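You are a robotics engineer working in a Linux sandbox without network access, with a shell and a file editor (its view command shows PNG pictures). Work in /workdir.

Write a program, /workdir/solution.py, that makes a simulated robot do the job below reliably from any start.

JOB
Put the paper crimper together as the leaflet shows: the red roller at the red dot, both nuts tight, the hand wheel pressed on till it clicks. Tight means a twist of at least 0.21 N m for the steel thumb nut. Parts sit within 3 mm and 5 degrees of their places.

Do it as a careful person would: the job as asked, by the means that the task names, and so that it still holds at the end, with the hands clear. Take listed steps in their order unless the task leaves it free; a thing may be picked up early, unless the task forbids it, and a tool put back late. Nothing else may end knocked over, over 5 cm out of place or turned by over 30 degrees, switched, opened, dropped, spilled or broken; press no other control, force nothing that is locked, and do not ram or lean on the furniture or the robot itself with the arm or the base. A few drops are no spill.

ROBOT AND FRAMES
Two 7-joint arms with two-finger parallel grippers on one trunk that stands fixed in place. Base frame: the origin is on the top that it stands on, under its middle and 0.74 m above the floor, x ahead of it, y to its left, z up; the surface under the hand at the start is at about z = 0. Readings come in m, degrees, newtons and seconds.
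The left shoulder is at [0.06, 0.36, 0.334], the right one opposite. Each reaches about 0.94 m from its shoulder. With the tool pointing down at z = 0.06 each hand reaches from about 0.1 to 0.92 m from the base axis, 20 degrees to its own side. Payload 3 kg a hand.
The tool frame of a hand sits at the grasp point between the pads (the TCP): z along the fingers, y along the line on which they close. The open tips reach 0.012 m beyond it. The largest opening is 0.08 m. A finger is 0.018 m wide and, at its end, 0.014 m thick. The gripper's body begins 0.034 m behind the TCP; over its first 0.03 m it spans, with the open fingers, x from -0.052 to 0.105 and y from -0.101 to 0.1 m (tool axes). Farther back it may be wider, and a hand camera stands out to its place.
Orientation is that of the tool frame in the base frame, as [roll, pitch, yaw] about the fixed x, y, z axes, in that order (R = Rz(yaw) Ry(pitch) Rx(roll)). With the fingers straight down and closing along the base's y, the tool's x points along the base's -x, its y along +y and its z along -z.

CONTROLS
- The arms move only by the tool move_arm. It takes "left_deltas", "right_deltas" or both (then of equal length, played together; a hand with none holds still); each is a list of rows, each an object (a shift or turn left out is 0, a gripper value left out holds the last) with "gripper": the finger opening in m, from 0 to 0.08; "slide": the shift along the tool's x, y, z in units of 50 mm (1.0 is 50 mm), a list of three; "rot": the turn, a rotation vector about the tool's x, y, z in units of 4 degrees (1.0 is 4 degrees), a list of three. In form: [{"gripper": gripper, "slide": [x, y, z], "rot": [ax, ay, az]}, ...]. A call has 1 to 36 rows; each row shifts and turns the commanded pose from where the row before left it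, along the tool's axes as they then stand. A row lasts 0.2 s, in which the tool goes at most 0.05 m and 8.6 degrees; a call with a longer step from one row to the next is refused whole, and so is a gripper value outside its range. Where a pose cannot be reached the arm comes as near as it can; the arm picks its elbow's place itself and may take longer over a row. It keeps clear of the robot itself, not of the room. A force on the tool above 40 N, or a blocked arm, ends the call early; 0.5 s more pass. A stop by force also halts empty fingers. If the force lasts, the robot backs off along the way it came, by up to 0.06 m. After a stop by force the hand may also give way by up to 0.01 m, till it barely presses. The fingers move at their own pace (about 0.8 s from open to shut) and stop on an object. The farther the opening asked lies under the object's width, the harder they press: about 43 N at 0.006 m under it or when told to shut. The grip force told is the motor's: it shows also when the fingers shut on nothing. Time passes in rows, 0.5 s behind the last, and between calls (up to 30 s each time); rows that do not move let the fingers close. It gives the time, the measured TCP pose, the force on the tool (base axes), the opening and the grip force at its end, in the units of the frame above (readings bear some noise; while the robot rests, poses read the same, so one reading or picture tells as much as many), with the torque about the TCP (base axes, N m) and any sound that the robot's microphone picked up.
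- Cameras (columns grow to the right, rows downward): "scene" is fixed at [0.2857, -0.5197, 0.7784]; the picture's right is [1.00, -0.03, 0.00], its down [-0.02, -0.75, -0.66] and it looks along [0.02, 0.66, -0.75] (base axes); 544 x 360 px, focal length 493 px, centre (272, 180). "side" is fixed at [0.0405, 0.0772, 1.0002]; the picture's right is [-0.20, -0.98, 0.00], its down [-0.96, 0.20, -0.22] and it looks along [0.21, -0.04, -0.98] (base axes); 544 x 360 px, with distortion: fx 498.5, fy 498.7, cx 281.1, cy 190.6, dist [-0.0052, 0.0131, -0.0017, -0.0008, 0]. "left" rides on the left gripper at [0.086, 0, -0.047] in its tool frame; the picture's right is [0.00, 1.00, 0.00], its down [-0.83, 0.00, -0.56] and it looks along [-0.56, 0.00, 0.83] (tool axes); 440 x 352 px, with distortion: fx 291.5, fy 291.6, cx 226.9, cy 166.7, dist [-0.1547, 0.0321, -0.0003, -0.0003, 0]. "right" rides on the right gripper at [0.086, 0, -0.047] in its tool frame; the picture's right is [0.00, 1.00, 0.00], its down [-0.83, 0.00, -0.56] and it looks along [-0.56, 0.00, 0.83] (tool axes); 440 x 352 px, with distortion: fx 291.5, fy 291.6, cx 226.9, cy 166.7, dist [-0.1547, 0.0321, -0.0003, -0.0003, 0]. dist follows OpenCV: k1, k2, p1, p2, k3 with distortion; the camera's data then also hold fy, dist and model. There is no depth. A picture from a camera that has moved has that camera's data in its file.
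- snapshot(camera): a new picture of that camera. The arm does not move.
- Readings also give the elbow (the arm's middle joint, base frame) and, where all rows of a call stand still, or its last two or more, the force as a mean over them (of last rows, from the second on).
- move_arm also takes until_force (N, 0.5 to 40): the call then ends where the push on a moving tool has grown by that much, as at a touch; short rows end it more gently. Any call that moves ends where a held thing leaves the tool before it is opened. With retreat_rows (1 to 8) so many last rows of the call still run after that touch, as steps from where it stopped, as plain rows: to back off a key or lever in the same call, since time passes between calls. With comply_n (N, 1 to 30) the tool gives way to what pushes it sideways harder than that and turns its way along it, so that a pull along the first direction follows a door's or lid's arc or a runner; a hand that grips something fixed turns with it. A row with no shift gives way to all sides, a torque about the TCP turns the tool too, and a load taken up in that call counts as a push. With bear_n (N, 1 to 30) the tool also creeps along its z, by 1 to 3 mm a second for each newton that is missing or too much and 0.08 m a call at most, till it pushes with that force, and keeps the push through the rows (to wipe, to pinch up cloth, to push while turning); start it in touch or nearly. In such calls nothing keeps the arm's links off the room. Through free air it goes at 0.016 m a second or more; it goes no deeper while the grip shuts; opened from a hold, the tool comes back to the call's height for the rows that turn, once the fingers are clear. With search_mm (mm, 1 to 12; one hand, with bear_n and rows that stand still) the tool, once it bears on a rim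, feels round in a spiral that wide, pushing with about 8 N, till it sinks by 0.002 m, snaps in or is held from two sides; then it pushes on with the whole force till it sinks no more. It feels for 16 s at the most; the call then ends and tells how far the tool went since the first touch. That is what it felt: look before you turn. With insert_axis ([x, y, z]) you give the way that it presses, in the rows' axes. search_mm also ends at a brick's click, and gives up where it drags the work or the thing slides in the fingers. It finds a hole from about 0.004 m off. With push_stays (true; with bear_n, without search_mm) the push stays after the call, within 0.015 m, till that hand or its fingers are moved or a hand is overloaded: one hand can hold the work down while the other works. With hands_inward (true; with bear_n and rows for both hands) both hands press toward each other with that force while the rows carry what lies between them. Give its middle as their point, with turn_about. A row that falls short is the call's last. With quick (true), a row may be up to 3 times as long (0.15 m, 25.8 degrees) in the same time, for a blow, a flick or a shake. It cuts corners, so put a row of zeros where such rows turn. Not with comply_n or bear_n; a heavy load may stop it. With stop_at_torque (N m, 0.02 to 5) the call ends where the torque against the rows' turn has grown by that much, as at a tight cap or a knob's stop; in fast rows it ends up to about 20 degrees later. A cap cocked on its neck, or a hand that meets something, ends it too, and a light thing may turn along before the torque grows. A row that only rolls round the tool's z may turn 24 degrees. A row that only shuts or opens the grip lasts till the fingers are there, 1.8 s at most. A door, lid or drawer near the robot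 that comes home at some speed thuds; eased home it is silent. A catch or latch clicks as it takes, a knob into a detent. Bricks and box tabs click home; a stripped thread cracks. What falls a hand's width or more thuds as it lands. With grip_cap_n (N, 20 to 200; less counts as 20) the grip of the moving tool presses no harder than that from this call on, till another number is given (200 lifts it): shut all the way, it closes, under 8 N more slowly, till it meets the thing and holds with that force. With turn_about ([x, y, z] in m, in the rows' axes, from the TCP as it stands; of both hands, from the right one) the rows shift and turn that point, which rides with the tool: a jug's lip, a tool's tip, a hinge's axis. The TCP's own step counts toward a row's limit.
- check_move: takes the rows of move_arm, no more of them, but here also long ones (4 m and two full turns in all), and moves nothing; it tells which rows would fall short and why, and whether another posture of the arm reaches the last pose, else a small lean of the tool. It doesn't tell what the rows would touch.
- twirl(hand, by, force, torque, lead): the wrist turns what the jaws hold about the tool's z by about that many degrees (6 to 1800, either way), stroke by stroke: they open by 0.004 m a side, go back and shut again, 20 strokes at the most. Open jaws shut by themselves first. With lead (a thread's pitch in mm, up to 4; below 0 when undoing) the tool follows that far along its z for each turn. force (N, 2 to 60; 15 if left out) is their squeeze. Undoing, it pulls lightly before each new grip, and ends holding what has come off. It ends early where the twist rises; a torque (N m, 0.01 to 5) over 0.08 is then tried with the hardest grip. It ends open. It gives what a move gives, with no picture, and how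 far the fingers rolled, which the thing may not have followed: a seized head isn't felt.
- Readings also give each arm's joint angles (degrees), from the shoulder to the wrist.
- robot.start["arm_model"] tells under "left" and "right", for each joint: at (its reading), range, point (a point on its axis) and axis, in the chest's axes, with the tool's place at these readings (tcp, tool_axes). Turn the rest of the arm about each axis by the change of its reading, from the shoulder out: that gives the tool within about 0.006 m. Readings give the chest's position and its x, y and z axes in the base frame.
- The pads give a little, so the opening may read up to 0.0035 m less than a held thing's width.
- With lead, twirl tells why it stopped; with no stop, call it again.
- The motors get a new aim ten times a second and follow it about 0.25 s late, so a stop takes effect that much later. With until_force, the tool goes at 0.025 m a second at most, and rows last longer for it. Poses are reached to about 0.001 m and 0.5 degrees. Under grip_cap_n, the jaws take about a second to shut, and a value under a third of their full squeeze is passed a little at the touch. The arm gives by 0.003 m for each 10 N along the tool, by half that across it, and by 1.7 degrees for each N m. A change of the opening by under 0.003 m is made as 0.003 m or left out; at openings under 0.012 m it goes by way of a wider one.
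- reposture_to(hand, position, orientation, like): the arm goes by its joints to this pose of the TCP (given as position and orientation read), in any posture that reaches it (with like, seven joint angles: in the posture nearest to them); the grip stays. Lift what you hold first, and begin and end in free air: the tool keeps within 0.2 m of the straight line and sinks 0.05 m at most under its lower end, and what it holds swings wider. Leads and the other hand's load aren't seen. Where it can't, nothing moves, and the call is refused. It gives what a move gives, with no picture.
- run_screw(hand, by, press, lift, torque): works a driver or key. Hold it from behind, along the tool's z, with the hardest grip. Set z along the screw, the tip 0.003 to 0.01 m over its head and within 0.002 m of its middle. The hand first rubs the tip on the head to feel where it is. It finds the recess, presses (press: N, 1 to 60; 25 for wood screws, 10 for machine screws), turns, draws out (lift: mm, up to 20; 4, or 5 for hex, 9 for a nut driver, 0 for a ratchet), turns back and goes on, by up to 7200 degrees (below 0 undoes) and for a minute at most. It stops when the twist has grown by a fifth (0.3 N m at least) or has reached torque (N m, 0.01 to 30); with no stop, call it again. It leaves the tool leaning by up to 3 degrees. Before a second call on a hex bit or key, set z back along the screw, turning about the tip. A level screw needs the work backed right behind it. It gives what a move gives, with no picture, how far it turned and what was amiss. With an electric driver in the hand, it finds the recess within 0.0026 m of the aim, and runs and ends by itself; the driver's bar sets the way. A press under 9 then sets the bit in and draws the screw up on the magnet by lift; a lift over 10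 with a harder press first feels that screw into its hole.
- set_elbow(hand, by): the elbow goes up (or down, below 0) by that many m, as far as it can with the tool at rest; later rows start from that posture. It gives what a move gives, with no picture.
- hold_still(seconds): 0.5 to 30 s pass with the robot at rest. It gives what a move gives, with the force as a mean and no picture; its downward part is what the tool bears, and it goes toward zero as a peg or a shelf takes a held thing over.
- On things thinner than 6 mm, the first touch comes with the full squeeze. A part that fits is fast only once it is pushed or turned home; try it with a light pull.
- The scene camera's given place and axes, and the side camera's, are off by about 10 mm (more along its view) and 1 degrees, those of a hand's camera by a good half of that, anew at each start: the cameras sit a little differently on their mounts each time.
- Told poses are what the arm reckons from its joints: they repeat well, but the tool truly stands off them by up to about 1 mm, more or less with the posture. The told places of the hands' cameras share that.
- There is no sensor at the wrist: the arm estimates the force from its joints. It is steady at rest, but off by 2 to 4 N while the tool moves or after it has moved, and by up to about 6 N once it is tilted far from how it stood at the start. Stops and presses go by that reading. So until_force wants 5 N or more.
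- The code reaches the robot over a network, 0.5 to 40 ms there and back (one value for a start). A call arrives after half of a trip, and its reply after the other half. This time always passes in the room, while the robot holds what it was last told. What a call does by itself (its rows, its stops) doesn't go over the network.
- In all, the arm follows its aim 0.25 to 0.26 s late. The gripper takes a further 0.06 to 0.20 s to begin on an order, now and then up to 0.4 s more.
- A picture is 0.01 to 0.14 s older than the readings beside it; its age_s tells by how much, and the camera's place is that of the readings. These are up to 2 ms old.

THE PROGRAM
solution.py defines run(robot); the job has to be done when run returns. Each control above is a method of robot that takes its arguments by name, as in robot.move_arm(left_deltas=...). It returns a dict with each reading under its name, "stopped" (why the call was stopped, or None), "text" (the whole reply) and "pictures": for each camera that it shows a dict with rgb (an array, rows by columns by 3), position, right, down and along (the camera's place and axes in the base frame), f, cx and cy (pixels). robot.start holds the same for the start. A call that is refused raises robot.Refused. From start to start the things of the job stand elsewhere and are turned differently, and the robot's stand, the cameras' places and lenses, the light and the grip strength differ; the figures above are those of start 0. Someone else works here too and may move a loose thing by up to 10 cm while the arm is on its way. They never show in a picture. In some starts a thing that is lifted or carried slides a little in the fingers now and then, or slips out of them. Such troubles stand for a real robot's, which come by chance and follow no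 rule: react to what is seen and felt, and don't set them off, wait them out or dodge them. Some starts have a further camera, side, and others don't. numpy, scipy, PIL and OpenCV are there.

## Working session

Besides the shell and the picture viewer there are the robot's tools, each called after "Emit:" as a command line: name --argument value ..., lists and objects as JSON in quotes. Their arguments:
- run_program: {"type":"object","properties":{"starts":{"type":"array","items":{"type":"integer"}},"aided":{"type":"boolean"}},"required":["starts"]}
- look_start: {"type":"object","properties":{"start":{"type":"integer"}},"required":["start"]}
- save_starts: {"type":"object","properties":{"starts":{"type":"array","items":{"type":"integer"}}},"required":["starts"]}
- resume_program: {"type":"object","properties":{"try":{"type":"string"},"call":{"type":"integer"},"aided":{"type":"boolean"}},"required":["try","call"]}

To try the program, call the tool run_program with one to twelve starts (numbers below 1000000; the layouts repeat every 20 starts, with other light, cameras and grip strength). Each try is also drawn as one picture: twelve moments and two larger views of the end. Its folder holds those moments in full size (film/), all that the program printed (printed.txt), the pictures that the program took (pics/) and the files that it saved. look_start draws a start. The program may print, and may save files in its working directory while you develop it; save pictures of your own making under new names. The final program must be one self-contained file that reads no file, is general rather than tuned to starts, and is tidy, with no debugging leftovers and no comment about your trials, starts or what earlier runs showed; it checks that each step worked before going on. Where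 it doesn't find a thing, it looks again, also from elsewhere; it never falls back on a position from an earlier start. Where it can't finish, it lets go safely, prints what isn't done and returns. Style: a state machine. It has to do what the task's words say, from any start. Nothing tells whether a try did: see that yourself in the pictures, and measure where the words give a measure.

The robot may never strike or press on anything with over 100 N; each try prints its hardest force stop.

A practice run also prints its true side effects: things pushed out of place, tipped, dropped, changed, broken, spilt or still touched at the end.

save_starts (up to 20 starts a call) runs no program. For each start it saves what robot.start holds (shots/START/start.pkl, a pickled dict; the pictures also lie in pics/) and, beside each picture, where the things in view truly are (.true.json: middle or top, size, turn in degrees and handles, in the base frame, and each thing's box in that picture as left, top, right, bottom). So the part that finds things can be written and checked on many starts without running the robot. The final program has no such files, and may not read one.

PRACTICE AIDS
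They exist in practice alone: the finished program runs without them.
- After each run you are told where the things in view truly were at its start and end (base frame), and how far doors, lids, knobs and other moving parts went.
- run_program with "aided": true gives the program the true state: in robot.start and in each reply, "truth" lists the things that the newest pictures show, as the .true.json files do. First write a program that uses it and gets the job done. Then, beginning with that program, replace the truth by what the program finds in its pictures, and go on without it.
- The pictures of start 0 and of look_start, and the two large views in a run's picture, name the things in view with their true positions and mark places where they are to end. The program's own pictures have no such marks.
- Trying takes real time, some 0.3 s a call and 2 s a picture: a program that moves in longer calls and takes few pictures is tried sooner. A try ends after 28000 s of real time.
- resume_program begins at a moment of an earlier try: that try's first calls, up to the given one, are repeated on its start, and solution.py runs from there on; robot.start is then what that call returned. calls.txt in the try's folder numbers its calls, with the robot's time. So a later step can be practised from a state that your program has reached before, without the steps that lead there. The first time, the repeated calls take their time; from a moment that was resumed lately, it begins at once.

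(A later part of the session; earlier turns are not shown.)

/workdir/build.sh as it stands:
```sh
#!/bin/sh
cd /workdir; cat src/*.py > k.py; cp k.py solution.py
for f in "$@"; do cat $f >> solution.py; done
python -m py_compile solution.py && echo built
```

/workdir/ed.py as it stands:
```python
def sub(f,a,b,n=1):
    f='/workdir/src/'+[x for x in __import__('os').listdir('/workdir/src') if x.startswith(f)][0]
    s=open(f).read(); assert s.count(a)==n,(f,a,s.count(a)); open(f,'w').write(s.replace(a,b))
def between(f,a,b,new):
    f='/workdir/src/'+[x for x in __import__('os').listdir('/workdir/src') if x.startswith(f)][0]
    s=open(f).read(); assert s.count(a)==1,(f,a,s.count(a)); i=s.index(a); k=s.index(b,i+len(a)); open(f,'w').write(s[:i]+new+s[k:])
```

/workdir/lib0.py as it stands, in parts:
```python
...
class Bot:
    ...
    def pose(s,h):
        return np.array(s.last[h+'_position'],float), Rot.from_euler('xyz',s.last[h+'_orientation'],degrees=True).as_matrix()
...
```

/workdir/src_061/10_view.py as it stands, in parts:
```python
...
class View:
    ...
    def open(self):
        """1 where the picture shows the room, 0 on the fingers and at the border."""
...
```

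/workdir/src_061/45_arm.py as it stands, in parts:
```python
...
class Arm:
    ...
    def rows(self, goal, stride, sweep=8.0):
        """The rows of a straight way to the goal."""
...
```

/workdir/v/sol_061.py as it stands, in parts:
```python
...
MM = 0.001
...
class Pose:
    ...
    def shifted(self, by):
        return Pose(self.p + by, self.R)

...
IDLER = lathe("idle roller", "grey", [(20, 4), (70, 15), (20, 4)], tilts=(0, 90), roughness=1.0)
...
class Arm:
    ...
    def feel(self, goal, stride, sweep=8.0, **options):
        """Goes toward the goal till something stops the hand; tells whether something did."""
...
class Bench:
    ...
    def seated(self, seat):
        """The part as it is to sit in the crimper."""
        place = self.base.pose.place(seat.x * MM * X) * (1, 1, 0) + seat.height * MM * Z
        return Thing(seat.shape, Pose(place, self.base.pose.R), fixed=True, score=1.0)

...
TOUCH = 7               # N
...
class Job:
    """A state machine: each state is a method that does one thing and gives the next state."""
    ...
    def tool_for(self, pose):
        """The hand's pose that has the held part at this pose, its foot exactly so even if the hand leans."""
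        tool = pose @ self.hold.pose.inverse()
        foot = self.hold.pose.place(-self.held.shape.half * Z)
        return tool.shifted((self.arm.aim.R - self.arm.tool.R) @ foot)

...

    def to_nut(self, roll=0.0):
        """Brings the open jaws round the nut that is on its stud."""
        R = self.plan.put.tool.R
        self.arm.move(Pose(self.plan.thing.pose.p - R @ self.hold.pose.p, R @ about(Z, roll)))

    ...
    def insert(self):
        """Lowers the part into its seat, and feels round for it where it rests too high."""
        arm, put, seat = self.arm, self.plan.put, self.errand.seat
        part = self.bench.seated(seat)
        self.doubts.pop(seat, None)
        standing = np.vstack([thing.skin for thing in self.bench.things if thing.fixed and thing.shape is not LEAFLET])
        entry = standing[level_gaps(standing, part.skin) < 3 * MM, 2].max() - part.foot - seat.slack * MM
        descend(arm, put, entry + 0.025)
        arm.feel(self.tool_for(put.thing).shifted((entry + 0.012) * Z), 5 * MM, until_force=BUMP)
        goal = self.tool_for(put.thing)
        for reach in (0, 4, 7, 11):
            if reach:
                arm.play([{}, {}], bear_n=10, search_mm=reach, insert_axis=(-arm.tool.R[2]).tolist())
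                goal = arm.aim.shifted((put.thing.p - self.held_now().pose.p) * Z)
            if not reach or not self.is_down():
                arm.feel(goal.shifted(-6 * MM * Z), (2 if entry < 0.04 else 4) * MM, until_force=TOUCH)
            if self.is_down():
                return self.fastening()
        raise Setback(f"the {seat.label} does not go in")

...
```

```bash
cd /workdir && python - <<'E'
import glob,re,collections
stat=collections.defaultdict(lambda:[0,0,0]); rows=[]
for f in sorted(glob.glob('runs/0[4-6]*/log.txt')):
    L=open(f).read().split('\n'); lab=None; cur=None
    for i,l in enumerate(L):
        m=re.search(r"-> \('([a-z ]+)'",l)
        if m: lab=m.group(1)
        if re.search(r'\] insert$',l):
            j=i+1; seg=[]
            while j<len(L) and not re.search(r'\] [a-z_]+$',L[j]): seg.append(L[j]); j+=1
            n=sum('search_mm' in s for s in seg); bad=any('SETBACK' in s for s in seg)
            s=stat[lab]; s[0]+=1; s[1]+=n>0; s[2]+=bad
            if lab=='idle roller' and (n or bad): rows.append((f,seg))
for k,v in stat.items(): print(k,v)
for f,seg in rows[:14]:
    print(f)
    for s in seg: print('   ',re.sub(' +',' ',s)[:190])
E
```

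```text
lower bush [168, 59, 8]
red roller [82, 5, 0]
idle roller [76, 4, 1]
sleeve [148, 10, 1]
plate [69, 15, 0]
upper bush [136, 6, 1]
thumb nut [133, 21, 0]
hand wheel [65, 7, 0]
runs/041_start49/log.txt
    [515s c185] move_ r [408.1 190.4 225.9] w7.6 F [-0.4, 0.7, 0.8] {'until_force': 15} 
    [516s c186] move_ r [408.4 190.1 212.8] w7.6 F [-0.4, 0.4, -0.2] 
    [518s c187] move_ r [408.2 190.3 180.5] w7.6 F [-1.2, 0.7, 0.4] {'until_force': 7} row 10 (right hand): the force on the tool changed by as much as was asked; the commanded pose now 
    [538s c188] move_ r [408.4 190.6 110.4] w7.6 F [-1.6, 0.5, 7.8] {'search_mm': 4} 
    [538s c188] over seat [-0.1 0.2 -0.8]
runs/045_start22/log.txt
    [554s c170] move_ r [408.6 90.6 225.5] w7.5 F [1.6, 0.8, -0.3] {'until_force': 15} 
    [555s c171] move_ r [408.3 89.7 213.1] w7.5 F [1.7, 0.1, -2.1] 
    [556s c172] move_ r [409. 90.3 180.7] w7.5 F [0.3, 2.1, -0.1] {'until_force': 7} row 11 (right hand): the force on the tool changed by as much as was asked; the commanded pose now 
    [570s c173] move_ r [408.4 91.6 180.2] w7.5 F [2.1, 2.6, 6.3] {'search_mm': 4} 
    [571s c174] move_ r [409.4 91.2 180.3] w7.5 F [2.7, 0.9, 0.1] {'until_force': 7} row 3 (right hand): the force on the tool changed by as much as was asked; the commanded pose now l 
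    [585s c175] move_ r [410.7 96.5 179.2] w7.5 F [0.5, 2.2, 7.3] {'search_mm': 7} 
    [586s c176] move_ r [410.9 96.3 178.1] w7.5 F [1.8, 3.1, 0.4] {'until_force': 7} row 3 (right hand): the force on the tool changed by as much as was asked; the commanded pose now l 
    [603s c177] move_ r [406.4 95.6 130.5] w7.5 F [3.3, -1.8, 8.0] {'search_mm': 11} 
    [604s c178] sag 0.0 [-0.9 -4.4 0.5]
    [605s c179] move_ r [405.9 95.3 130.5] w7.5 F [2.1, 0.6, -0.8] {'until_force': 7} row 3 (right hand): the force on the tool changed by as much as was asked; the commanded pose now l 
    [606s c180] sag 0.0 [-2.2 -5.4 0.5]
    [606s c180] SETBACK the idle roller does not go in
runs/045_start58/log.txt
    [538s c128] move_ r [409. 90.3 226.3] w7.4 F [0.8, -0.3, 0.1] {'until_force': 15} 
    [539s c129] move_ r [408.8 89.7 212.6] w7.4 F [0.7, 0.0, 1.4] 
    [541s c130] move_ r [408.9 90.2 179.5] w7.4 F [-0.7, 1.1, 2.3] {'until_force': 7} row 11 (right hand): the force on the tool changed by as much as was asked; the commanded pose now 
    [559s c131] move_ r [408.3 90.7 110.8] w7.4 F [1.0, -2.6, 6.6] {'search_mm': 4} 
    [559s c131] over seat [-0.1 0.4 0.3]
runs/046_start59/log.txt
    [640s c133] move_ r [408. 140.1 226.1] w7.5 F [-1.9, 0.8, -0.2] {'until_force': 15} 
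    [641s c134] move_ r [407.9 140. 213.5] w7.5 F [-1.2, 0.5, 0.3] 
    [643s c135] move_ r [407.7 140.5 180.4] w7.5 F [-1.6, 1.1, 0.3] {'until_force': 7} row 11 (right hand): the force on the tool changed by as much as was asked; the commanded pose now 
    [662s c136] move_ r [407.8 142.1 110.3] w7.3 F [-1.7, -0.3, 8.3] {'search_mm': 4} 
    [662s c136] over seat [-0.1 2. -1.6]
```

```bash
cd /workdir && python - <<'E'
import glob,re,collections
for f in sorted(glob.glob('runs/0[4-6]*/log.txt')):
    L=open(f).read().split('\n'); lab=None
    for i,l in enumerate(L):
        m=re.search(r"-> \('([a-z ]+)'",l)
        if m: lab=m.group(1)
        if re.search(r'\] insert$',l):
            j=i+1; seg=[]
            while j<len(L) and not re.search(r'\] [a-z_]+$',L[j]): seg.append(L[j]); j+=1
            if any('SETBACK' in s for s in seg) and lab!='idle roller':
                print(f,lab)
                for s in seg[-5:]: print('   ',re.sub(' +',' ',s)[:150])
E
```

```text
runs/044_start31/log.txt lower bush
    [332s c49] move_ r [408.4 61. 65.7] w19.4 F [1.2, 0.3, 1.3] {'until_force': 15} 
    [332s c50] move_ r [408.2 59.7 51.6] w0.0 F [0.8, 0.5, 0.3] row 3 (right hand): the held thing left the tool; the commanded pose is now the measured o
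    [332s c50] SETBACK the right hand did not arrive (stopped in row 3 (right hand): the held thing left the tool; the commanded pose is now the measured 
runs/045_start22/log.txt upper bush
    [854s c449] move_ r [408.8 90.5 163.9] w19.5 F [1.5, 0.8, -0.7] {'until_force': 15} 
    [855s c450] move_ r [408.8 90.7 150.7] w0.0 F [0.2, 1.2, -0.8] row 3 (right hand): the held thing left the tool; the commanded pose is now the measure
    [855s c450] SETBACK the right hand did not arrive (stopped in row 3 (right hand): the held thing left the tool; the commanded pose is now the measured
runs/049_start209/log.txt lower bush
    [1439s c541] move_ r [408.5 161.7 93.6] w19.7 F [0.4, 0.7, 0.8] {'until_force': 15} row 5 (right hand): the force on the tool changed by as much as wa
    [1439s c541] SETBACK the right hand does not get down (stopped in row 5 (right hand): the force on the tool changed by as much as was asked; the comma
runs/049_start209/log.txt lower bush
    [1480s c584] move_ r [407.2 162.2 121.9] w19.7 F [-0.8, -1.0, 1.8] {'until_force': 15} row 4 (right hand): the force on the tool changed by as much as
    [1480s c584] SETBACK the right hand does not get down (stopped in row 4 (right hand): the force on the tool changed by as much as was asked; the comma
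runs/049_start209/log.txt lower bush
    [1527s c627] move_ r [407.3 159.8 73. ] w19.7 F [-1.3, -1.3, 1.8] {'until_force': 15} row 6 (right hand): the force on the tool changed by as much as 
    [1527s c627] SETBACK the right hand does not get down (stopped in row 6 (right hand): the force on the tool changed by as much as was asked; the comma
runs/049_start209/log.txt lower bush
    [1585s c670] move_ r [406.4 160. 72.6] w19.7 F [0.9, 0.1, 2.5] {'until_force': 15} row 6 (right hand): the force on the tool changed by as much as was
    [1585s c670] SETBACK the right hand does not get down (stopped in row 6 (right hand): the force on the tool changed by as much as was asked; the comma
runs/049_start209/log.txt lower bush
    [1620s c715] move_ l [410.6 159.5 72.4] w19.7 F [-2.8, -0.5, 4.2] {'until_force': 15} row 6 (left hand): the force on the tool changed by as much as w
    [1620s c715] SETBACK the left hand does not get down (stopped in row 6 (left hand): the force on the tool changed by as much as was asked; the command
runs/049_start209/log.txt lower bush
    [1659s c758] move_ l [406.3 159.1 71.6] w19.7 F [-1.5, -1.1, 2.2] {'until_force': 15} row 6 (left hand): the force on the tool changed by as much as w
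    [1659s c758] SETBACK the left hand does not get down (stopped in row 6 (left hand): the force on the tool changed by as much as was asked; the command
runs/059_start105/log.txt sleeve
    [578s c243] move_ r [408.4 7.3 227.9] w16.8 F [-0.3, -0.3, 0.4] {'until_force': 15} 
    [578s c244] move_ r [408. 8.8 215.9] w16.8 F [-0.2, -0.9, 0.0] 
    [582s c245] move_ r [408.7 9.8 109.6] w7.8 F [3.1, 1.9, 0.5] {'until_force': 7} row 29 (right hand): the force on the tool changed by as much as was a
    [582s c245] SETBACK the sleeve is not in the hand
runs/059_start107/log.txt lower bush
    [353s c49] move_ r [407.8 59. 142.9] w0.0 F [-1.6, -1.2, -0.8] {'until_force': 15} row 3 (right hand): the held thing left the tool; the commanded pos
    [353s c49] SETBACK the right hand does not get down (stopped in row 3 (right hand): the held thing left the tool; the commanded pose is now the measur
```

```bash
cd /workdir && python - <<'E'
from ed import *
sub('80','''    def to_nut(self, roll=0.0):''','''    def pass_red_roller(self, seated):
        """Lowers the idle roller a little off its line past the rim of the red one, which may lean in its bush."""
        aside = 4 * MM * self.bench.base.pose.R[:, 0]
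        for offset in (aside + 0.09 * Z, aside + 0.055 * Z, 0.035 * Z):
            if self.arm.feel(seated.shifted(offset), 4 * MM, until_force=TOUCH):
                return

    def to_nut(self, roll=0.0):''')
sub('80','''        goal = self.tool_for(put.thing)
        for reach in''','''        goal = self.tool_for(put.thing)
        if seat.shape is IDLER:
            self.pass_red_roller(goal)
        for reach in''')
E
cat > /tmp/stop.py <<'E'

_v=Job.verify
def verify(self):
    r=_v(self)
    return None if self.errand.seat.shape is IDLER else r
verify.__name__='verify'; Job.verify=verify
E
./build.sh dev.py /tmp/stop.py
```

```text
built
```

Emit:
run_program --starts '[123,22,58,59,49,107]' --aided true

```text
start 123: the program ran to its end; ended at 672 s after 374 calls; force stops 0; side effects: em s was pushed out of place; picture: runs/062_start123/film.png
truly, at the start (base frame, m): brass bush middle [0.275, 0.255, 0.008], turned -58.0 degrees; brass bush middle [0.472, 0.151, 0.008], turned 93.0 degrees; spacer sleeve middle [0.491, 0.42, 0.066], turned -98.0 degrees; idle roller middle [0.428, 0.267, 0.055], turned 3.0 degrees; brass bush middle [0.414, 0.144, 0.026], turned 54.0 degrees; brass bush middle [0.439, 0.189, 0.026], turned -82.0 degrees; spacer sleeve middle [0.491, -0.101, 0.066], turned -82.0 degrees; drive roller middle [0.472, 0.082, 0.062], turned -95.0 degrees; bearing plate middle [0.227, 0.289, 0.005], turned 80.0 degrees; steel thumb nut middle [0.349, 0.387, 0.009], turned -178.0 degrees; steel thumb nut middle [0.251, -0.007, 0.009], turned -79.0 degrees; hand wheel middle [0.499, 0.253, 0.014], turned -10.0 degrees; paper crimper leaflet middle [0.646, 0.189, 0.133], turned -89.0 degrees; parts block middle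 [0.456, -0.075, 0.022], turned -82.0 degrees; brass thumb nut middle [0.508, -0.23, 0.009], turned 90.0 degrees; parts block middle [0.456, 0.394, 0.022], turned -98.0 degrees
truly, at the end (base frame, m): brass bush middle [0.275, 0.255, 0.008], turned -58.0 degrees; brass bush middle [0.47, 0.153, 0.008], turned 77.0 degrees; spacer sleeve middle [0.491, 0.42, 0.066], turned -98.0 degrees; idle roller middle [0.408, 0.19, 0.062], turned 11.0 degrees; brass bush middle [0.454, 0.124, 0.009], turned 147.0 degrees; brass bush middle [0.408, 0.19, 0.019], turned -76.0 degrees; spacer sleeve middle [0.492, -0.101, 0.066], turned -69.0 degrees; drive roller middle [0.409, 0.16, 0.066], turned 81.0 degrees; bearing plate middle [0.227, 0.289, 0.005], turned 80.0 degrees; steel thumb nut middle [0.349, 0.387, 0.009], turned -178.0 degrees; steel thumb nut middle [0.251, -0.007, 0.009], turned -79.0 degrees; hand wheel middle [0.499, 0.253, 0.014], turned -10.0 degrees; paper crimper leaflet middle [0.647, 0.189, 0.133], turned -89.0 degrees; parts block middle [0.456, 0.394, 0.022], turned -98.0 degrees; parts block middle [0.457, -0.075, 0.022], turned -82.0 degrees; heart tile middle [0.378, -0.183, 0.013], turned -86.0 degrees
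lower bush: in place
lower bush: in place
red roller: in place
insert: the idle roller does not go in
inspect: no idle roller shows where one was expected
verify: the red roller is not in its place
red roller: in place
idle roller: in place

start 22: the program ran to its end; ended at 250 s after 127 calls; force stops 0; side effects: none; picture: runs/062_start22/film.png
truly, at the start (base frame, m): brass bush middle [0.294, 0.239, 0.008], turned -37.0 degrees; brass bush middle [0.311, 0.343, 0.008], turned -34.0 degrees; spacer sleeve middle [0.463, 0.335, 0.066], turned -73.0 degrees; idle roller middle [0.481, 0.276, 0.061], turned -73.0 degrees; brass bush middle [0.558, -0.193, 0.008], turned 5.0 degrees; brass bush middle [0.41, 0.109, 0.026], turned -33.0 degrees; spacer sleeve middle [0.476, -0.163, 0.066], turned -102.0 degrees; drive roller middle [0.489, -0.103, 0.068], turned -102.0 degrees; bearing plate middle [0.169, -0.02, 0.005], turned -156.0 degrees; steel thumb nut middle [0.472, 0.154, 0.009], turned -165.0 degrees; steel thumb nut middle [0.303, -0.048, 0.009], turned 103.0 degrees; hand wheel middle [0.494, 0.029, 0.014], turned 113.0 degrees; paper crimper leaflet middle [0.642, 0.076, 0.133], turned -90.0 degrees; parts block middle [0.443, 0.296, 0.022], turned -73.0 degrees; parts block middle [0.452, -0.127, 0.022], turned -102.0 degrees; heart tile middle [0.378, -0.283, 0.013], turned -86.0 degrees
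truly, at the end (base frame, m): brass bush middle [0.294, 0.239, 0.008], turned -37.0 degrees; brass bush middle [0.311, 0.343, 0.008], turned -34.0 degrees; spacer sleeve middle [0.463, 0.335, 0.066], turned -73.0 degrees; idle roller middle [0.408, 0.09, 0.062], turned -4.0 degrees; brass bush middle [0.408, 0.09, 0.019], turned -125.0 degrees; brass bush middle [0.408, 0.06, 0.019], turned 86.0 degrees; spacer sleeve middle [0.476, -0.163, 0.066], turned -102.0 degrees; drive roller middle [0.407, 0.06, 0.069], turned -101.0 degrees; bearing plate middle [0.169, -0.02, 0.005], turned -156.0 degrees; steel thumb nut middle [0.472, 0.154, 0.009], turned -165.0 degrees; steel thumb nut middle [0.303, -0.048, 0.009], turned 103.0 degrees; hand wheel middle [0.494, 0.029, 0.014], turned 113.0 degrees; paper crimper leaflet middle [0.642, 0.076, 0.133], turned -90.0 degrees; parts block middle [0.443, 0.296, 0.022], turned -73.0 degrees; parts block middle [0.452, -0.127, 0.022], turned -102.0 degrees; heart tile middle [0.378, -0.283, 0.013], turned -86.0 degrees
lower bush: in place
lower bush: in place
red roller: in place
idle roller: in place

start 58: the program ran to its end; ended at 294 s after 164 calls; force stops 0; side effects: none; picture: runs/062_start58/film.png
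truly, at the start (base frame, m): brass bush middle [0.289, 0.275, 0.008], turned -116.0 degrees; brass bush middle [0.497, 0.214, 0.008], turned 10.0 degrees; spacer sleeve middle [0.483, 0.342, 0.066], turned -87.0 degrees; idle roller middle [0.414, 0.206, 0.055], turned 110.0 degrees; brass bush middle [0.365, 0.02, 0.008], turned -20.0 degrees; brass bush middle [0.382, -0.036, 0.008], turned 86.0 degrees; spacer sleeve middle [0.471, -0.19, 0.066], turned -99.0 degrees; drive roller middle [0.44, -0.014, 0.062], turned -60.0 degrees; bearing plate middle [0.281, 0.125, 0.005], turned -76.0 degrees; steel thumb nut middle [0.344, 0.249, 0.009], turned -143.0 degrees; steel thumb nut middle [0.337, -0.056, 0.009], turned 22.0 degrees; hand wheel middle [0.48, 0.077, 0.014], turned -93.0 degrees; paper crimper leaflet middle [0.643, 0.111, 0.133], turned -88.0 degrees; parts block middle [0.445, -0.155, 0.022], turned -99.0 degrees; parts block middle [0.454, 0.31, 0.022], turned -87.0 degrees; heart tile middle [0.378, -0.283, 0.013], turned -86.0 degrees
truly, at the end (base frame, m): brass bush middle [0.408, 0.059, 0.019], turned -65.0 degrees; brass bush middle [0.497, 0.214, 0.008], turned 10.0 degrees; spacer sleeve middle [0.483, 0.342, 0.066], turned -87.0 degrees; idle roller middle [0.409, 0.09, 0.062], turned 180.0 degrees; brass bush middle [0.408, 0.09, 0.019], turned 102.0 degrees; brass bush middle [0.382, -0.036, 0.008], turned 86.0 degrees; spacer sleeve middle [0.471, -0.19, 0.066], turned -99.0 degrees; drive roller middle [0.408, 0.059, 0.069], turned -60.0 degrees; bearing plate middle [0.281, 0.125, 0.005], turned -76.0 degrees; steel thumb nut middle [0.344, 0.249, 0.009], turned -143.0 degrees; steel thumb nut middle [0.337, -0.056, 0.009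], turned 22.0 degrees; hand wheel middle [0.48, 0.077, 0.014], turned -93.0 degrees; paper crimper leaflet middle [0.643, 0.111, 0.133], turned -88.0 degrees; parts block middle [0.454, 0.31, 0.022], turned -87.0 degrees; parts block middle [0.445, -0.155, 0.022], turned -99.0 degrees; heart tile middle [0.378, -0.283, 0.013], turned -86.0 degrees
grasp: the fingers met something beside the bush
lower bush: in place
lower bush: in place
red roller: in place
idle roller: in place

start 59: the program ran to its end; ended at 300 s after 145 calls; force stops 0; side effects: none; picture: runs/062_start59/film.png
truly, at the start (base frame, m): brass bush middle [0.343, 0.305, 0.008], turned 116.0 degrees; brass bush middle [0.49, 0.234, 0.008], turned -4.0 degrees; spacer sleeve middle [0.486, 0.368, 0.066], turned -92.0 degrees; idle roller middle [0.458, 0.155, 0.055], turned 126.0 degrees; brass bush middle [0.356, 0.079, 0.008], turned 156.0 degrees; brass bush middle [0.31, 0.21, 0.008], turned -175.0 degrees; spacer sleeve middle [0.473, -0.107, 0.066], turned -94.0 degrees; drive roller middle [0.317, -0.023, 0.015], turned -94.0 degrees; bearing plate middle [0.247, 0.086, 0.005], turned -95.0 degrees; steel thumb nut middle [0.293, 0.256, 0.009], turned -106.0 degrees; steel thumb nut middle [0.26, -0.083, 0.009], turned 52.0 degrees; hand wheel middle [0.486, 0.031, 0.014], turned 77.0 degrees; paper crimper leaflet middle [0.639, 0.09, 0.133], turned -88.0 degrees; parts block middle [0.444, -0.074, 0.022], turned -94.0 degrees; parts block middle [0.454, 0.338, 0.022], turned -92.0 degrees; brass thumb nut middle [0.508, -0.28, 0.009], turned 90.0 degrees
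truly, at the end (base frame, m): brass bush middle [0.408, 0.109, 0.019], turned -175.0 degrees; brass bush middle [0.49, 0.234, 0.008], turned -4.0 degrees; spacer sleeve middle [0.486, 0.368, 0.066], turned -92.0 degrees; idle roller middle [0.408, 0.14, 0.062], turned -165.0 degrees; brass bush middle [0.408, 0.14, 0.019], turned -163.0 degrees; brass bush middle [0.31, 0.21, 0.008], turned -175.0 degrees; spacer sleeve middle [0.473, -0.107, 0.066], turned -94.0 degrees; drive roller middle [0.409, 0.109, 0.069], turned 73.0 degrees; bearing plate middle [0.247, 0.086, 0.005], turned -95.0 degrees; steel thumb nut middle [0.293, 0.256, 0.009], turned -106.0 degrees; steel thumb nut middle [0.26, -0.083, 0.009], turned 52.0 degrees; hand wheel middle [0.486, 0.031, 0.014], turned 77.0 degrees; paper crimper leaflet middle [0.639, 0.09, 0.133], turned -88.0 degrees; parts block middle [0.454, 0.338, 0.022], turned -92.0 degrees; parts block middle [0.444, -0.074, 0.022], turned -94.0 degrees; heart tile middle [0.378, -0.233, 0.013], turned -86.0 degrees
lower bush: in place
lower bush: in place
red roller: in place
idle roller: in place

start 49: the program ran to its end; ended at 401 s after 212 calls; force stops 0; side effects: none; picture: runs/062_start49/film.png
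truly, at the start (base frame, m): brass bush middle [0.286, 0.323, 0.008], turned 129.0 degrees; brass bush middle [0.457, 0.019, 0.01], turned -60.0 degrees; spacer sleeve middle [0.417, 0.411, 0.066], turned -67.0 degrees; idle roller middle [0.491, 0.267, 0.055], turned -7.0 degrees; brass bush middle [0.407, 0.181, 0.026], turned 15.0 degrees; brass bush middle [0.3, -0.096, 0.018], turned -56.0 degrees; spacer sleeve middle [0.477, -0.079, 0.066], turned -88.0 degrees; drive roller middle [0.512, 0.091, 0.015], turned -11.0 degrees; bearing plate middle [0.284, -0.028, 0.005], turned 115.0 degrees; steel thumb nut middle [0.285, 0.253, 0.009], turned -106.0 degrees; steel thumb nut middle [0.412, 0.047, 0.009], turned 73.0 degrees; hand wheel middle [0.482, 0.137, 0.014], turned -147.0 degrees; paper crimper leaflet middle [0.639, 0.175, 0.133], turned -90.0 degrees; parts block middle [0.444, -0.05, 0.022], turned -88.0 degrees; parts block middle [0.4, 0.371, 0.022], turned -67.0 degrees
truly, at the end (base frame, m): brass bush middle [0.286, 0.323, 0.008], turned 129.0 degrees; brass bush middle [0.457, 0.019, 0.01], turned -60.0 degrees; spacer sleeve middle [0.417, 0.411, 0.066], turned -67.0 degrees; idle roller middle [0.408, 0.19, 0.062], turned 61.0 degrees; brass bush middle [0.408, 0.16, 0.019], turned 36.0 degrees; brass bush middle [0.408, 0.19, 0.019], turned -166.0 degrees; spacer sleeve middle [0.477, -0.079, 0.066], turned -88.0 degrees; drive roller middle [0.409, 0.16, 0.069], turned -28.0 degrees; bearing plate middle [0.284, -0.028, 0.005], turned 115.0 degrees; steel thumb nut middle [0.285, 0.253, 0.009], turned -106.0 degrees; steel thumb nut middle [0.412, 0.047, 0.009], turned 73.0 degrees; hand wheel middle [0.482, 0.138, 0.014], turned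 -147.0 degrees; parts block middle [0.4, 0.371, 0.022], turned -67.0 degrees; paper crimper leaflet middle [0.639, 0.175, 0.133], turned -90.0 degrees; parts block middle [0.444, -0.05, 0.022], turned -88.0 degrees; heart tile middle [0.378, -0.183, 0.013], turned -86.0 degrees
lower bush: in place
lower bush: in place
lay: the right hand does not get down (stopped in row 1 (right hand): the held thing left the tool; the commanded pose is now the measured one)
red roller: in place
idle roller: in place

start 107: the program ran to its end; ended at 405 s after 204 calls; force stops 0; side effects: none; picture: runs/062_start107/film.png
truly, at the start (base frame, m): brass bush middle [0.307, 0.115, 0.008], turned 106.0 degrees; brass bush middle [0.31, 0.241, 0.008], turned 10.0 degrees; spacer sleeve middle [0.476, 0.311, 0.066], turned -91.0 degrees; idle roller middle [0.58, 0.37, 0.055], turned -168.0 degrees; brass bush middle [0.287, 0.177, 0.008], turned -121.0 degrees; brass bush middle [0.238, -0.084, 0.008], turned 175.0 degrees; spacer sleeve middle [0.452, -0.182, 0.066], turned -100.0 degrees; drive roller middle [0.487, -0.028, 0.015], turned -90.0 degrees; bearing plate middle [0.255, 0.306, 0.005], turned -102.0 degrees; steel thumb nut middle [0.334, 0.162, 0.009], turned 168.0 degrees; steel thumb nut middle [0.256, -0.038, 0.009], turned 58.0 degrees; hand wheel middle [0.488, 0.139, 0.014], turned -105.0 degrees; parts block middle [0.444, 0.281, 0.022], turned -91.0 degrees; paper crimper leaflet middle [0.641, 0.07, 0.133], turned -89.0 degrees; parts block middle [0.427, -0.147, 0.022], turned -100.0 degrees; brass thumb nut middle [0.508, -0.33, 0.009], turned 90.0 degrees
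truly, at the end (base frame, m): brass bush middle [0.307, 0.115, 0.008], turned 106.0 degrees; brass bush middle [0.408, 0.09, 0.019], turned -108.0 degrees; spacer sleeve middle [0.476, 0.311, 0.066], turned -91.0 degrees; idle roller middle [0.408, 0.09, 0.062], turned 82.0 degrees; brass bush middle [0.408, 0.059, 0.019], turned -65.0 degrees; brass bush middle [0.238, -0.084, 0.008], turned 175.0 degrees; spacer sleeve middle [0.452, -0.182, 0.066], turned -100.0 degrees; drive roller middle [0.408, 0.058, 0.069], turned 93.0 degrees; bearing plate middle [0.255, 0.306, 0.005], turned -102.0 degrees; steel thumb nut middle [0.334, 0.162, 0.009], turned 168.0 degrees; steel thumb nut middle [0.256, -0.038, 0.009], turned 58.0 degrees; hand wheel middle [0.488, 0.139, 0.014], turned -105.0 degrees; paper crimper leaflet middle [0.645, 0.07, 0.133], turned -89.0 degrees; parts block middle [0.444, 0.281, 0.022], turned -91.0 degrees; parts block middle [0.427, -0.147, 0.022], turned -100.0 degrees; heart tile middle [0.378, -0.283, 0.013], turned -86.0 degrees
lower bush: in place
lower bush: in place
carry: the left hand did not arrive (stopped in row 4 (left hand): the held thing left the tool; the commanded pose is now the measured one)
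red roller: in place
idle roller: in place
```

```bash
cd /workdir && sed 's/  */ /g' runs/062_start123/log.txt | awk '/red roller\x27/{f=1} f' | cut -c1-230 | head -120
```

```text
[401s c82] PLAN 4s right red roller[473.4 81.6 62. ] t0 s0.58 -> ('red roller', -15.5) cost 0.2 hold [ 0. 0. 47.] | yaw-0 pit-0 o22 c0.0 | yaw-0 pit-0 o22 c0.0
[401s c82] approach
[402s c84] move_ r [408.8 160. 188.4] w34.7 F [-1.9, -2.7, 2.6] 
[402s c85] repos r [473.4 81.2 186.8] w34.7 F [-1.3, -0.1, 2.1] 
[403s c86] move_ r [473.4 81.2 186.7] w21.8 F [-1.4, 0.0, 2.1] 
[405s c89] move_ r [473.5 81.6 153.5] w21.8 F [-1.8, -0.7, -0.1] {'until_force': 15} 
[406s c90] err [0.7 0.2 0. ]
[406s c90] grasp
[406s c91] move_ r [472.7 82.5 139.7] w21.8 F [-0.8, -0.7, 0.9] 
[407s c92] move_ r [472.9 82.6 108.8] w21.8 F [-0.9, -2.2, 2.0] {'until_force': 10} 
[407s c93] move_ r [472.9 82.6 108.8] w7.6 F [-0.9, -2.2, 2.2] 
[409s c94] move_ r [473. 82.3 133.1] w7.6 F [-1.1, -0.3, 1.2] {'until_force': 15} 
[410s c95] sag 0.0 [-0.8 -0.3 -0.3]
[410s c95] carry
[411s c97] move_ r [471.8 82.5 283.9] w7.6 F [-1.5, 0.5, -0.2] 
[411s c98] repos r [408.7 159.2 283.1] w7.6 F [1.0, -2.4, 1.5] 
[411s c98] insert
[414s c100] move_ r [408.4 159.3 161.8] w7.6 F [-1.2, 0.0, 0.4] {'until_force': 15} 
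[414s c101] move_ r [408.7 159.3 147.5] w7.6 F [-0.1, -0.7, 1.9] {'until_force': 15} 
[416s c102] move_ r [409.3 159.9 115.7] w7.6 F [0.3, -0.5, 1.1] {'until_force': 7} row 19 (right hand): the force on the tool changed by as much as was asked; the commanded pose now 
[416s c102] over seat [ 0.4 0.7 -0.1]
[416s c102] release
[417s c103] move_ r [409. 159.1 115.7] w21.6 F [-0.8, -1.9, 2.2] 
[418s c104] move_ r [408.7 159. 161. ] w21.6 F [-0.8, -0.7, 0.3] {'until_force': 15} 
[418s c104] verify
[418s c105] seating 0.58 red roller[408.7 159.2 69. ] t0 s0.58 1
[418s c105] true seat [-0.7 0.8 0. ] 0
[418s c105] choose
[420s c105] PLAN 2s right idle roller[428.5 266.2 55. ] t0 s0.48 -> ('idle roller', 15.5) cost 0.3 hold [ 0. 0. 49.] | yaw10 pit-0 o22 c0.1 | yaw70 pit-0 o22 c0.0
[420s c105] approach
[421s c107] move_ r [409.1 158.9 187.4] w21.6 F [1.0, -0.4, 2.1] 
[421s c108] repos r [427.9 266. 187. ] w21.6 F [-1.2, -1.2, 0.6] 
[421s c109] move_ r [429. 266.5 186.9] w21.6 F [-1.5, -2.4, 3.0] 
[423s c112] move_ r [428. 266.2 148.9] w21.6 F [-2.3, -1.6, 2.5] {'until_force': 15} 
[424s c113] err [0.9 0.2 0. ]
[424s c113] grasp
[424s c114] move_ r [429.2 266.7 124.7] w21.6 F [-1.6, -2.0, 2.5] 
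[425s c115] move_ r [428.8 267.8 104.6] w21.6 F [-1.0, -0.6, 2.4] {'until_force': 10} 
[426s c116] move_ r [428.8 267.9 104.7] w7.6 F [0.9, -1.3, -0.2] 
[427s c117] move_ r [428.5 267.6 127.5] w7.6 F [-1.1, 0.7, -0.1] {'until_force': 15} 
[428s c118] sag 0.5 [-1.6 -0.4 0.1]
[428s c118] carry
[429s c120] move_ r [428.8 268.1 279.8] w7.6 F [1.0, -1.7, -0.2] 
[431s c121] repos r [408.8 189.8 279.9] w7.6 F [-0.4, 0.7, 0.3] 
[431s c121] insert
[433s c123] move_ r [408.7 190.5 225.5] w7.6 F [-2.6, -2.0, 1.6] {'until_force': 15} 
[434s c124] move_ r [408.9 189.5 213.3] w7.6 F [-0.7, -2.6, 0.3] {'until_force': 15} 
[435s c125] move_ r [408. 194.1 201.7] w7.6 F [0.2, -0.2, 2.8] {'until_force': 7} 
[436s c126] move_ r [409. 193.7 167.1] w7.6 F [-0.8, -1.7, 0.6] {'until_force': 7} 
[437s c127] move_ r [409.1 189.7 146.3] w7.6 F [-2.2, -1.4, 0.5] {'until_force': 7} 
[439s c128] move_ r [409.4 190.7 131.5] w7.6 F [-0.8, -1.3, 2.2] {'until_force': 7} row 6 (right hand): the force on the tool changed by as much as was asked; the commanded pose now l 
[441s c129] sag -0.5 [-0.4 -1.6 0.1]
[452s c130] move_ r [409.2 190.2 130.1] w7.6 F [-0.9, -0.4, 9.6] {'search_mm': 4} 
[453s c131] sag -1.0 [-1.4 -3.1 1.5]
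[455s c132] move_ r [409. 190.4 130.1] w7.6 F [0.9, 1.7, 1.8] {'until_force': 7} row 3 (right hand): the force on the tool changed by as much as was asked; the commanded pose now l 
[457s c133] sag -1.0 [-1.2 -4.3 1.5]
[468s c134] move_ r [407.4 187.7 121. ] w7.6 F [0.3, 0.7, 3.8] {'search_mm': 7} row 2 (right hand): it sank and bears again, or is held from two sides; the commanded pose is now t 
[469s c135] sag -1.0 [-2.2 -5.6 1.6]
[471s c136] move_ r [407.3 188.4 121.1] w7.6 F [-1.3, 2.7, 3.1] {'until_force': 7} row 3 (right hand): the force on the tool changed by as much as was asked; the commanded pose now l 
[472s c137] sag -2.0 [-2.1 -6.4 1.5]
[489s c138] move_ r [403.9 183.5 121.4] w7.6 F [1.5, -2.5, 7.3] {'search_mm': 11} 
[490s c139] sag -2.0 [-0.2 -2.5 1.2]
[491s c140] move_ r [403.5 183.6 121.4] w7.6 F [-0.7, 1.5, 3.5] {'until_force': 7} row 3 (right hand): the force on the tool changed by as much as was asked; the commanded pose now l 
[492s c141] sag 0.0 [-1.7 -2.6 1.2]
[492s c141] SETBACK the idle roller does not go in
[492s c141] recover
[493s c141] carry
[495s c143] move_ r [403.8 183.8 279.6] w7.6 F [-1.7, 0.6, 2.1] 
[496s c144] repos r [ 430.1 -109.8 279.6] w7.6 F [-0.4, -1.7, 1.4] 
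[496s c144] lay
[501s c146] move_ r [ 431.3 -109.6 140.3] w7.6 F [0.4, 0.2, 1.2] {'until_force': 15} 
[502s c147] move_ r [ 430.9 -109.5 129. ] w7.6 F [-0.1, 0.1, 3.5] {'until_force': 6} row 8 (right hand): the force on the tool changed by as much as was asked; the commanded pose now l 
[503s c148] move_ r [ 430.9 -109.5 128.9] w21.6 F [-0.2, 0.2, 3.1] 
[504s c149] move_ r [ 430.2 -110.3 172.8] w21.6 F [-0.1, 0.3, -0.4] {'until_force': 15} 
[504s c149] inspect
[505s c151] move_ r [ 429.9 -110.5 187.3] w21.6 F [-1.7, -0.4, 1.7] 
[506s c152] repos r [ 447.2 -109.1 214.4] w21.6 F [-0.2, 0.1, 2.4] 
[508s c155] repos r [ 430.9 -125.3 214.1] w21.6 F [-1.6, 0.4, 1.9] 
[509s c158] repos r [ 414.9 -109.4 214.4] w21.6 F [-1.8, -1.7, 1.1] 
[513s c160] SETBACK no idle roller shows where one was expected
[513s c160] recover
[513s c160] survey
[514s c161] repos r [ 319.9 -150.3 315.4] w21.6 F [0.7, -1.7, 3.1] 
[515s c162] move_ r [ 320. -150.5 314.9] w80.1 F [0.9, -0.9, 0.9] 
[515s c163] move_ r [ 319.7 -149.1 314.9] w80.1 F [0.9, -1.1, 0.5] 
[516s c165] move_ r [320.3 49.8 314.1] w80.1 F [-1.8, -0.5, 1.9] 
[517s c167] move_ r [319.8 199.9 315.1] w80.1 F [-0.6, -0.5, 2.7] 
[519s c169] move_ r [340.2 169.2 314.9] w80.1 F [-1.6, -2.0, 0.1] 
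[520s c171] move_ r [380.1 -0. 315.4] w80.1 F [1.3, 0.3, 3.1] 
[521s c173] move_ r [ 380.5 -180.3 316. ] w80.1 F [-1.6, -0.5, 3.0] 
[522s c175] move_ r [ 420.2 -119. 314.7] w80.1 F [-1.3, -3.3, 1.5] 
[524s c177] move_ r [419.4 120.3 314.6] w80.1 F [-1.0, -0.8, 1.3] 
[525s c179] move_ r [380. 119.3 315.1] w80.1 F [1.3, -0.7, 2.5] 
[573s c180] seating 0.00 red roller[408.7 159.2 69. ] t0 s1.00 9
[580s c181] repos r [423. 166.8 210.4] w80.1 F [-1.3, 0.6, 2.0] 
[582s c184] repos r [416.4 145.5 210.5] w80.1 F [-0.9, -0.7, 2.2] 
[584s c187] repos r [394.9 150.8 210.7] w80.1 F [-1.3, -1.7, 1.4] 
[585s c189] seating 0.00 red roller[408.7 159.2 69. ] t0 s1.00 12
[614s c189] walls [753.7 631. ] dot True base [408.7 174.7 9. ] 90.0 plate[228.3 288.2 5. ] t0 s0.73; sleeve[491.2 418.6 66. ] t0 s0.81; sleeve[ 492.8 -101.4 66. ] t0 s0.79; hand wheel[499.1 252. 13.5] t0 s0.54; bush[276.3 254.8 8
[614s c189] choose
[617s c189] PLAN 2s right red roller[237.8 176.7 15. ] t90 s0.43 -> ('red roller', -15.5) cost 4.2 hold [15.4 0. 14.2] | yaw-116 pit-36 o44 c1.4 | yaw180 pit54 o44 c1.5
[617s c189] inspect
[625s c190] repos r [258.5 188.7 187. ] w80.1 F [-0.4, 0.3, 1.5] 
[626s c192] move_ r [258.7 188.6 149.9] w80.1 F [-1.5, -1.8, 2.1] {'until_force': 15} 
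[627s c195] move_ r [258.9 188.8 187.9] w80.1 F [0.7, -1.0, 1.0] 
[628s c196] repos r [245.5 162.7 186.6] w80.1 F [0.0, -0.6, 2.0] 
[629s c198] move_ r [246.2 162.8 110.2] w80.1 F [-1.2, -1.7, 3.1] {'until_force': 15} 
[630s c201] move_ r [246. 163.1 187.6] w80.1 F [0.0, 0.7, 0.2] 
[631s c203] move_ r [299.6 117.7 186.9] w80.1 F [-0.9, 0.3, 1.8] 
[632s c204] repos r [276.7 132.8 186.8] w80.1 F [-0.3, 0.7, 2.0] 
[632s c206] move_ r [221.3 177. 187.1] w80.1 F [-1.4, -2.1, 1.3] 
[634s c208] move_ r [221.5 176.5 110.3] w80.1 F [-0.5, 0.1, 2.3] {'until_force': 15} 
[649s c209] walls [753.7 631. ] dot True base [408.7 174.7 9. ] 90.0 plate[228.3 288.2 5. ] t0 s0.73; sleeve[491.2 418.6 66. ] t0 s0.81; sleeve[ 492.8 -101.4 66. ] t0 s0.79; hand wheel[499.1 252. 13.5] t0 s0.54; bush[276.3 254.8 8
[649s c209] choose
[650s c209] PLAN 2s right red roller[236.5 177.1 15. ] t90 s0.49 -> ('red roller', -15.5) cost 4.1 hold [15.4 0. 14.2] | yaw-117 pit-36 o44 c1.4 | yaw180 pit54 o44 c1.5
[650s c209] approach
[654s c211] move_ r [222.5 176.7 186.9] w80.1 F [0.1, -0.1, 3.0] 
[655s c213] move_ r [275.9 132.8 186.5] w80.1 F [-2.1, -1.4, 1.7] 
[656s c214] repos r [284.4 117.9 190. ] w80.1 F [-2.3, -1.7, 2.4] 
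[656s c216] move_ r [226.6 158.1 190.3] w80.1 F [-0.2, -1.4, 1.8] 
```

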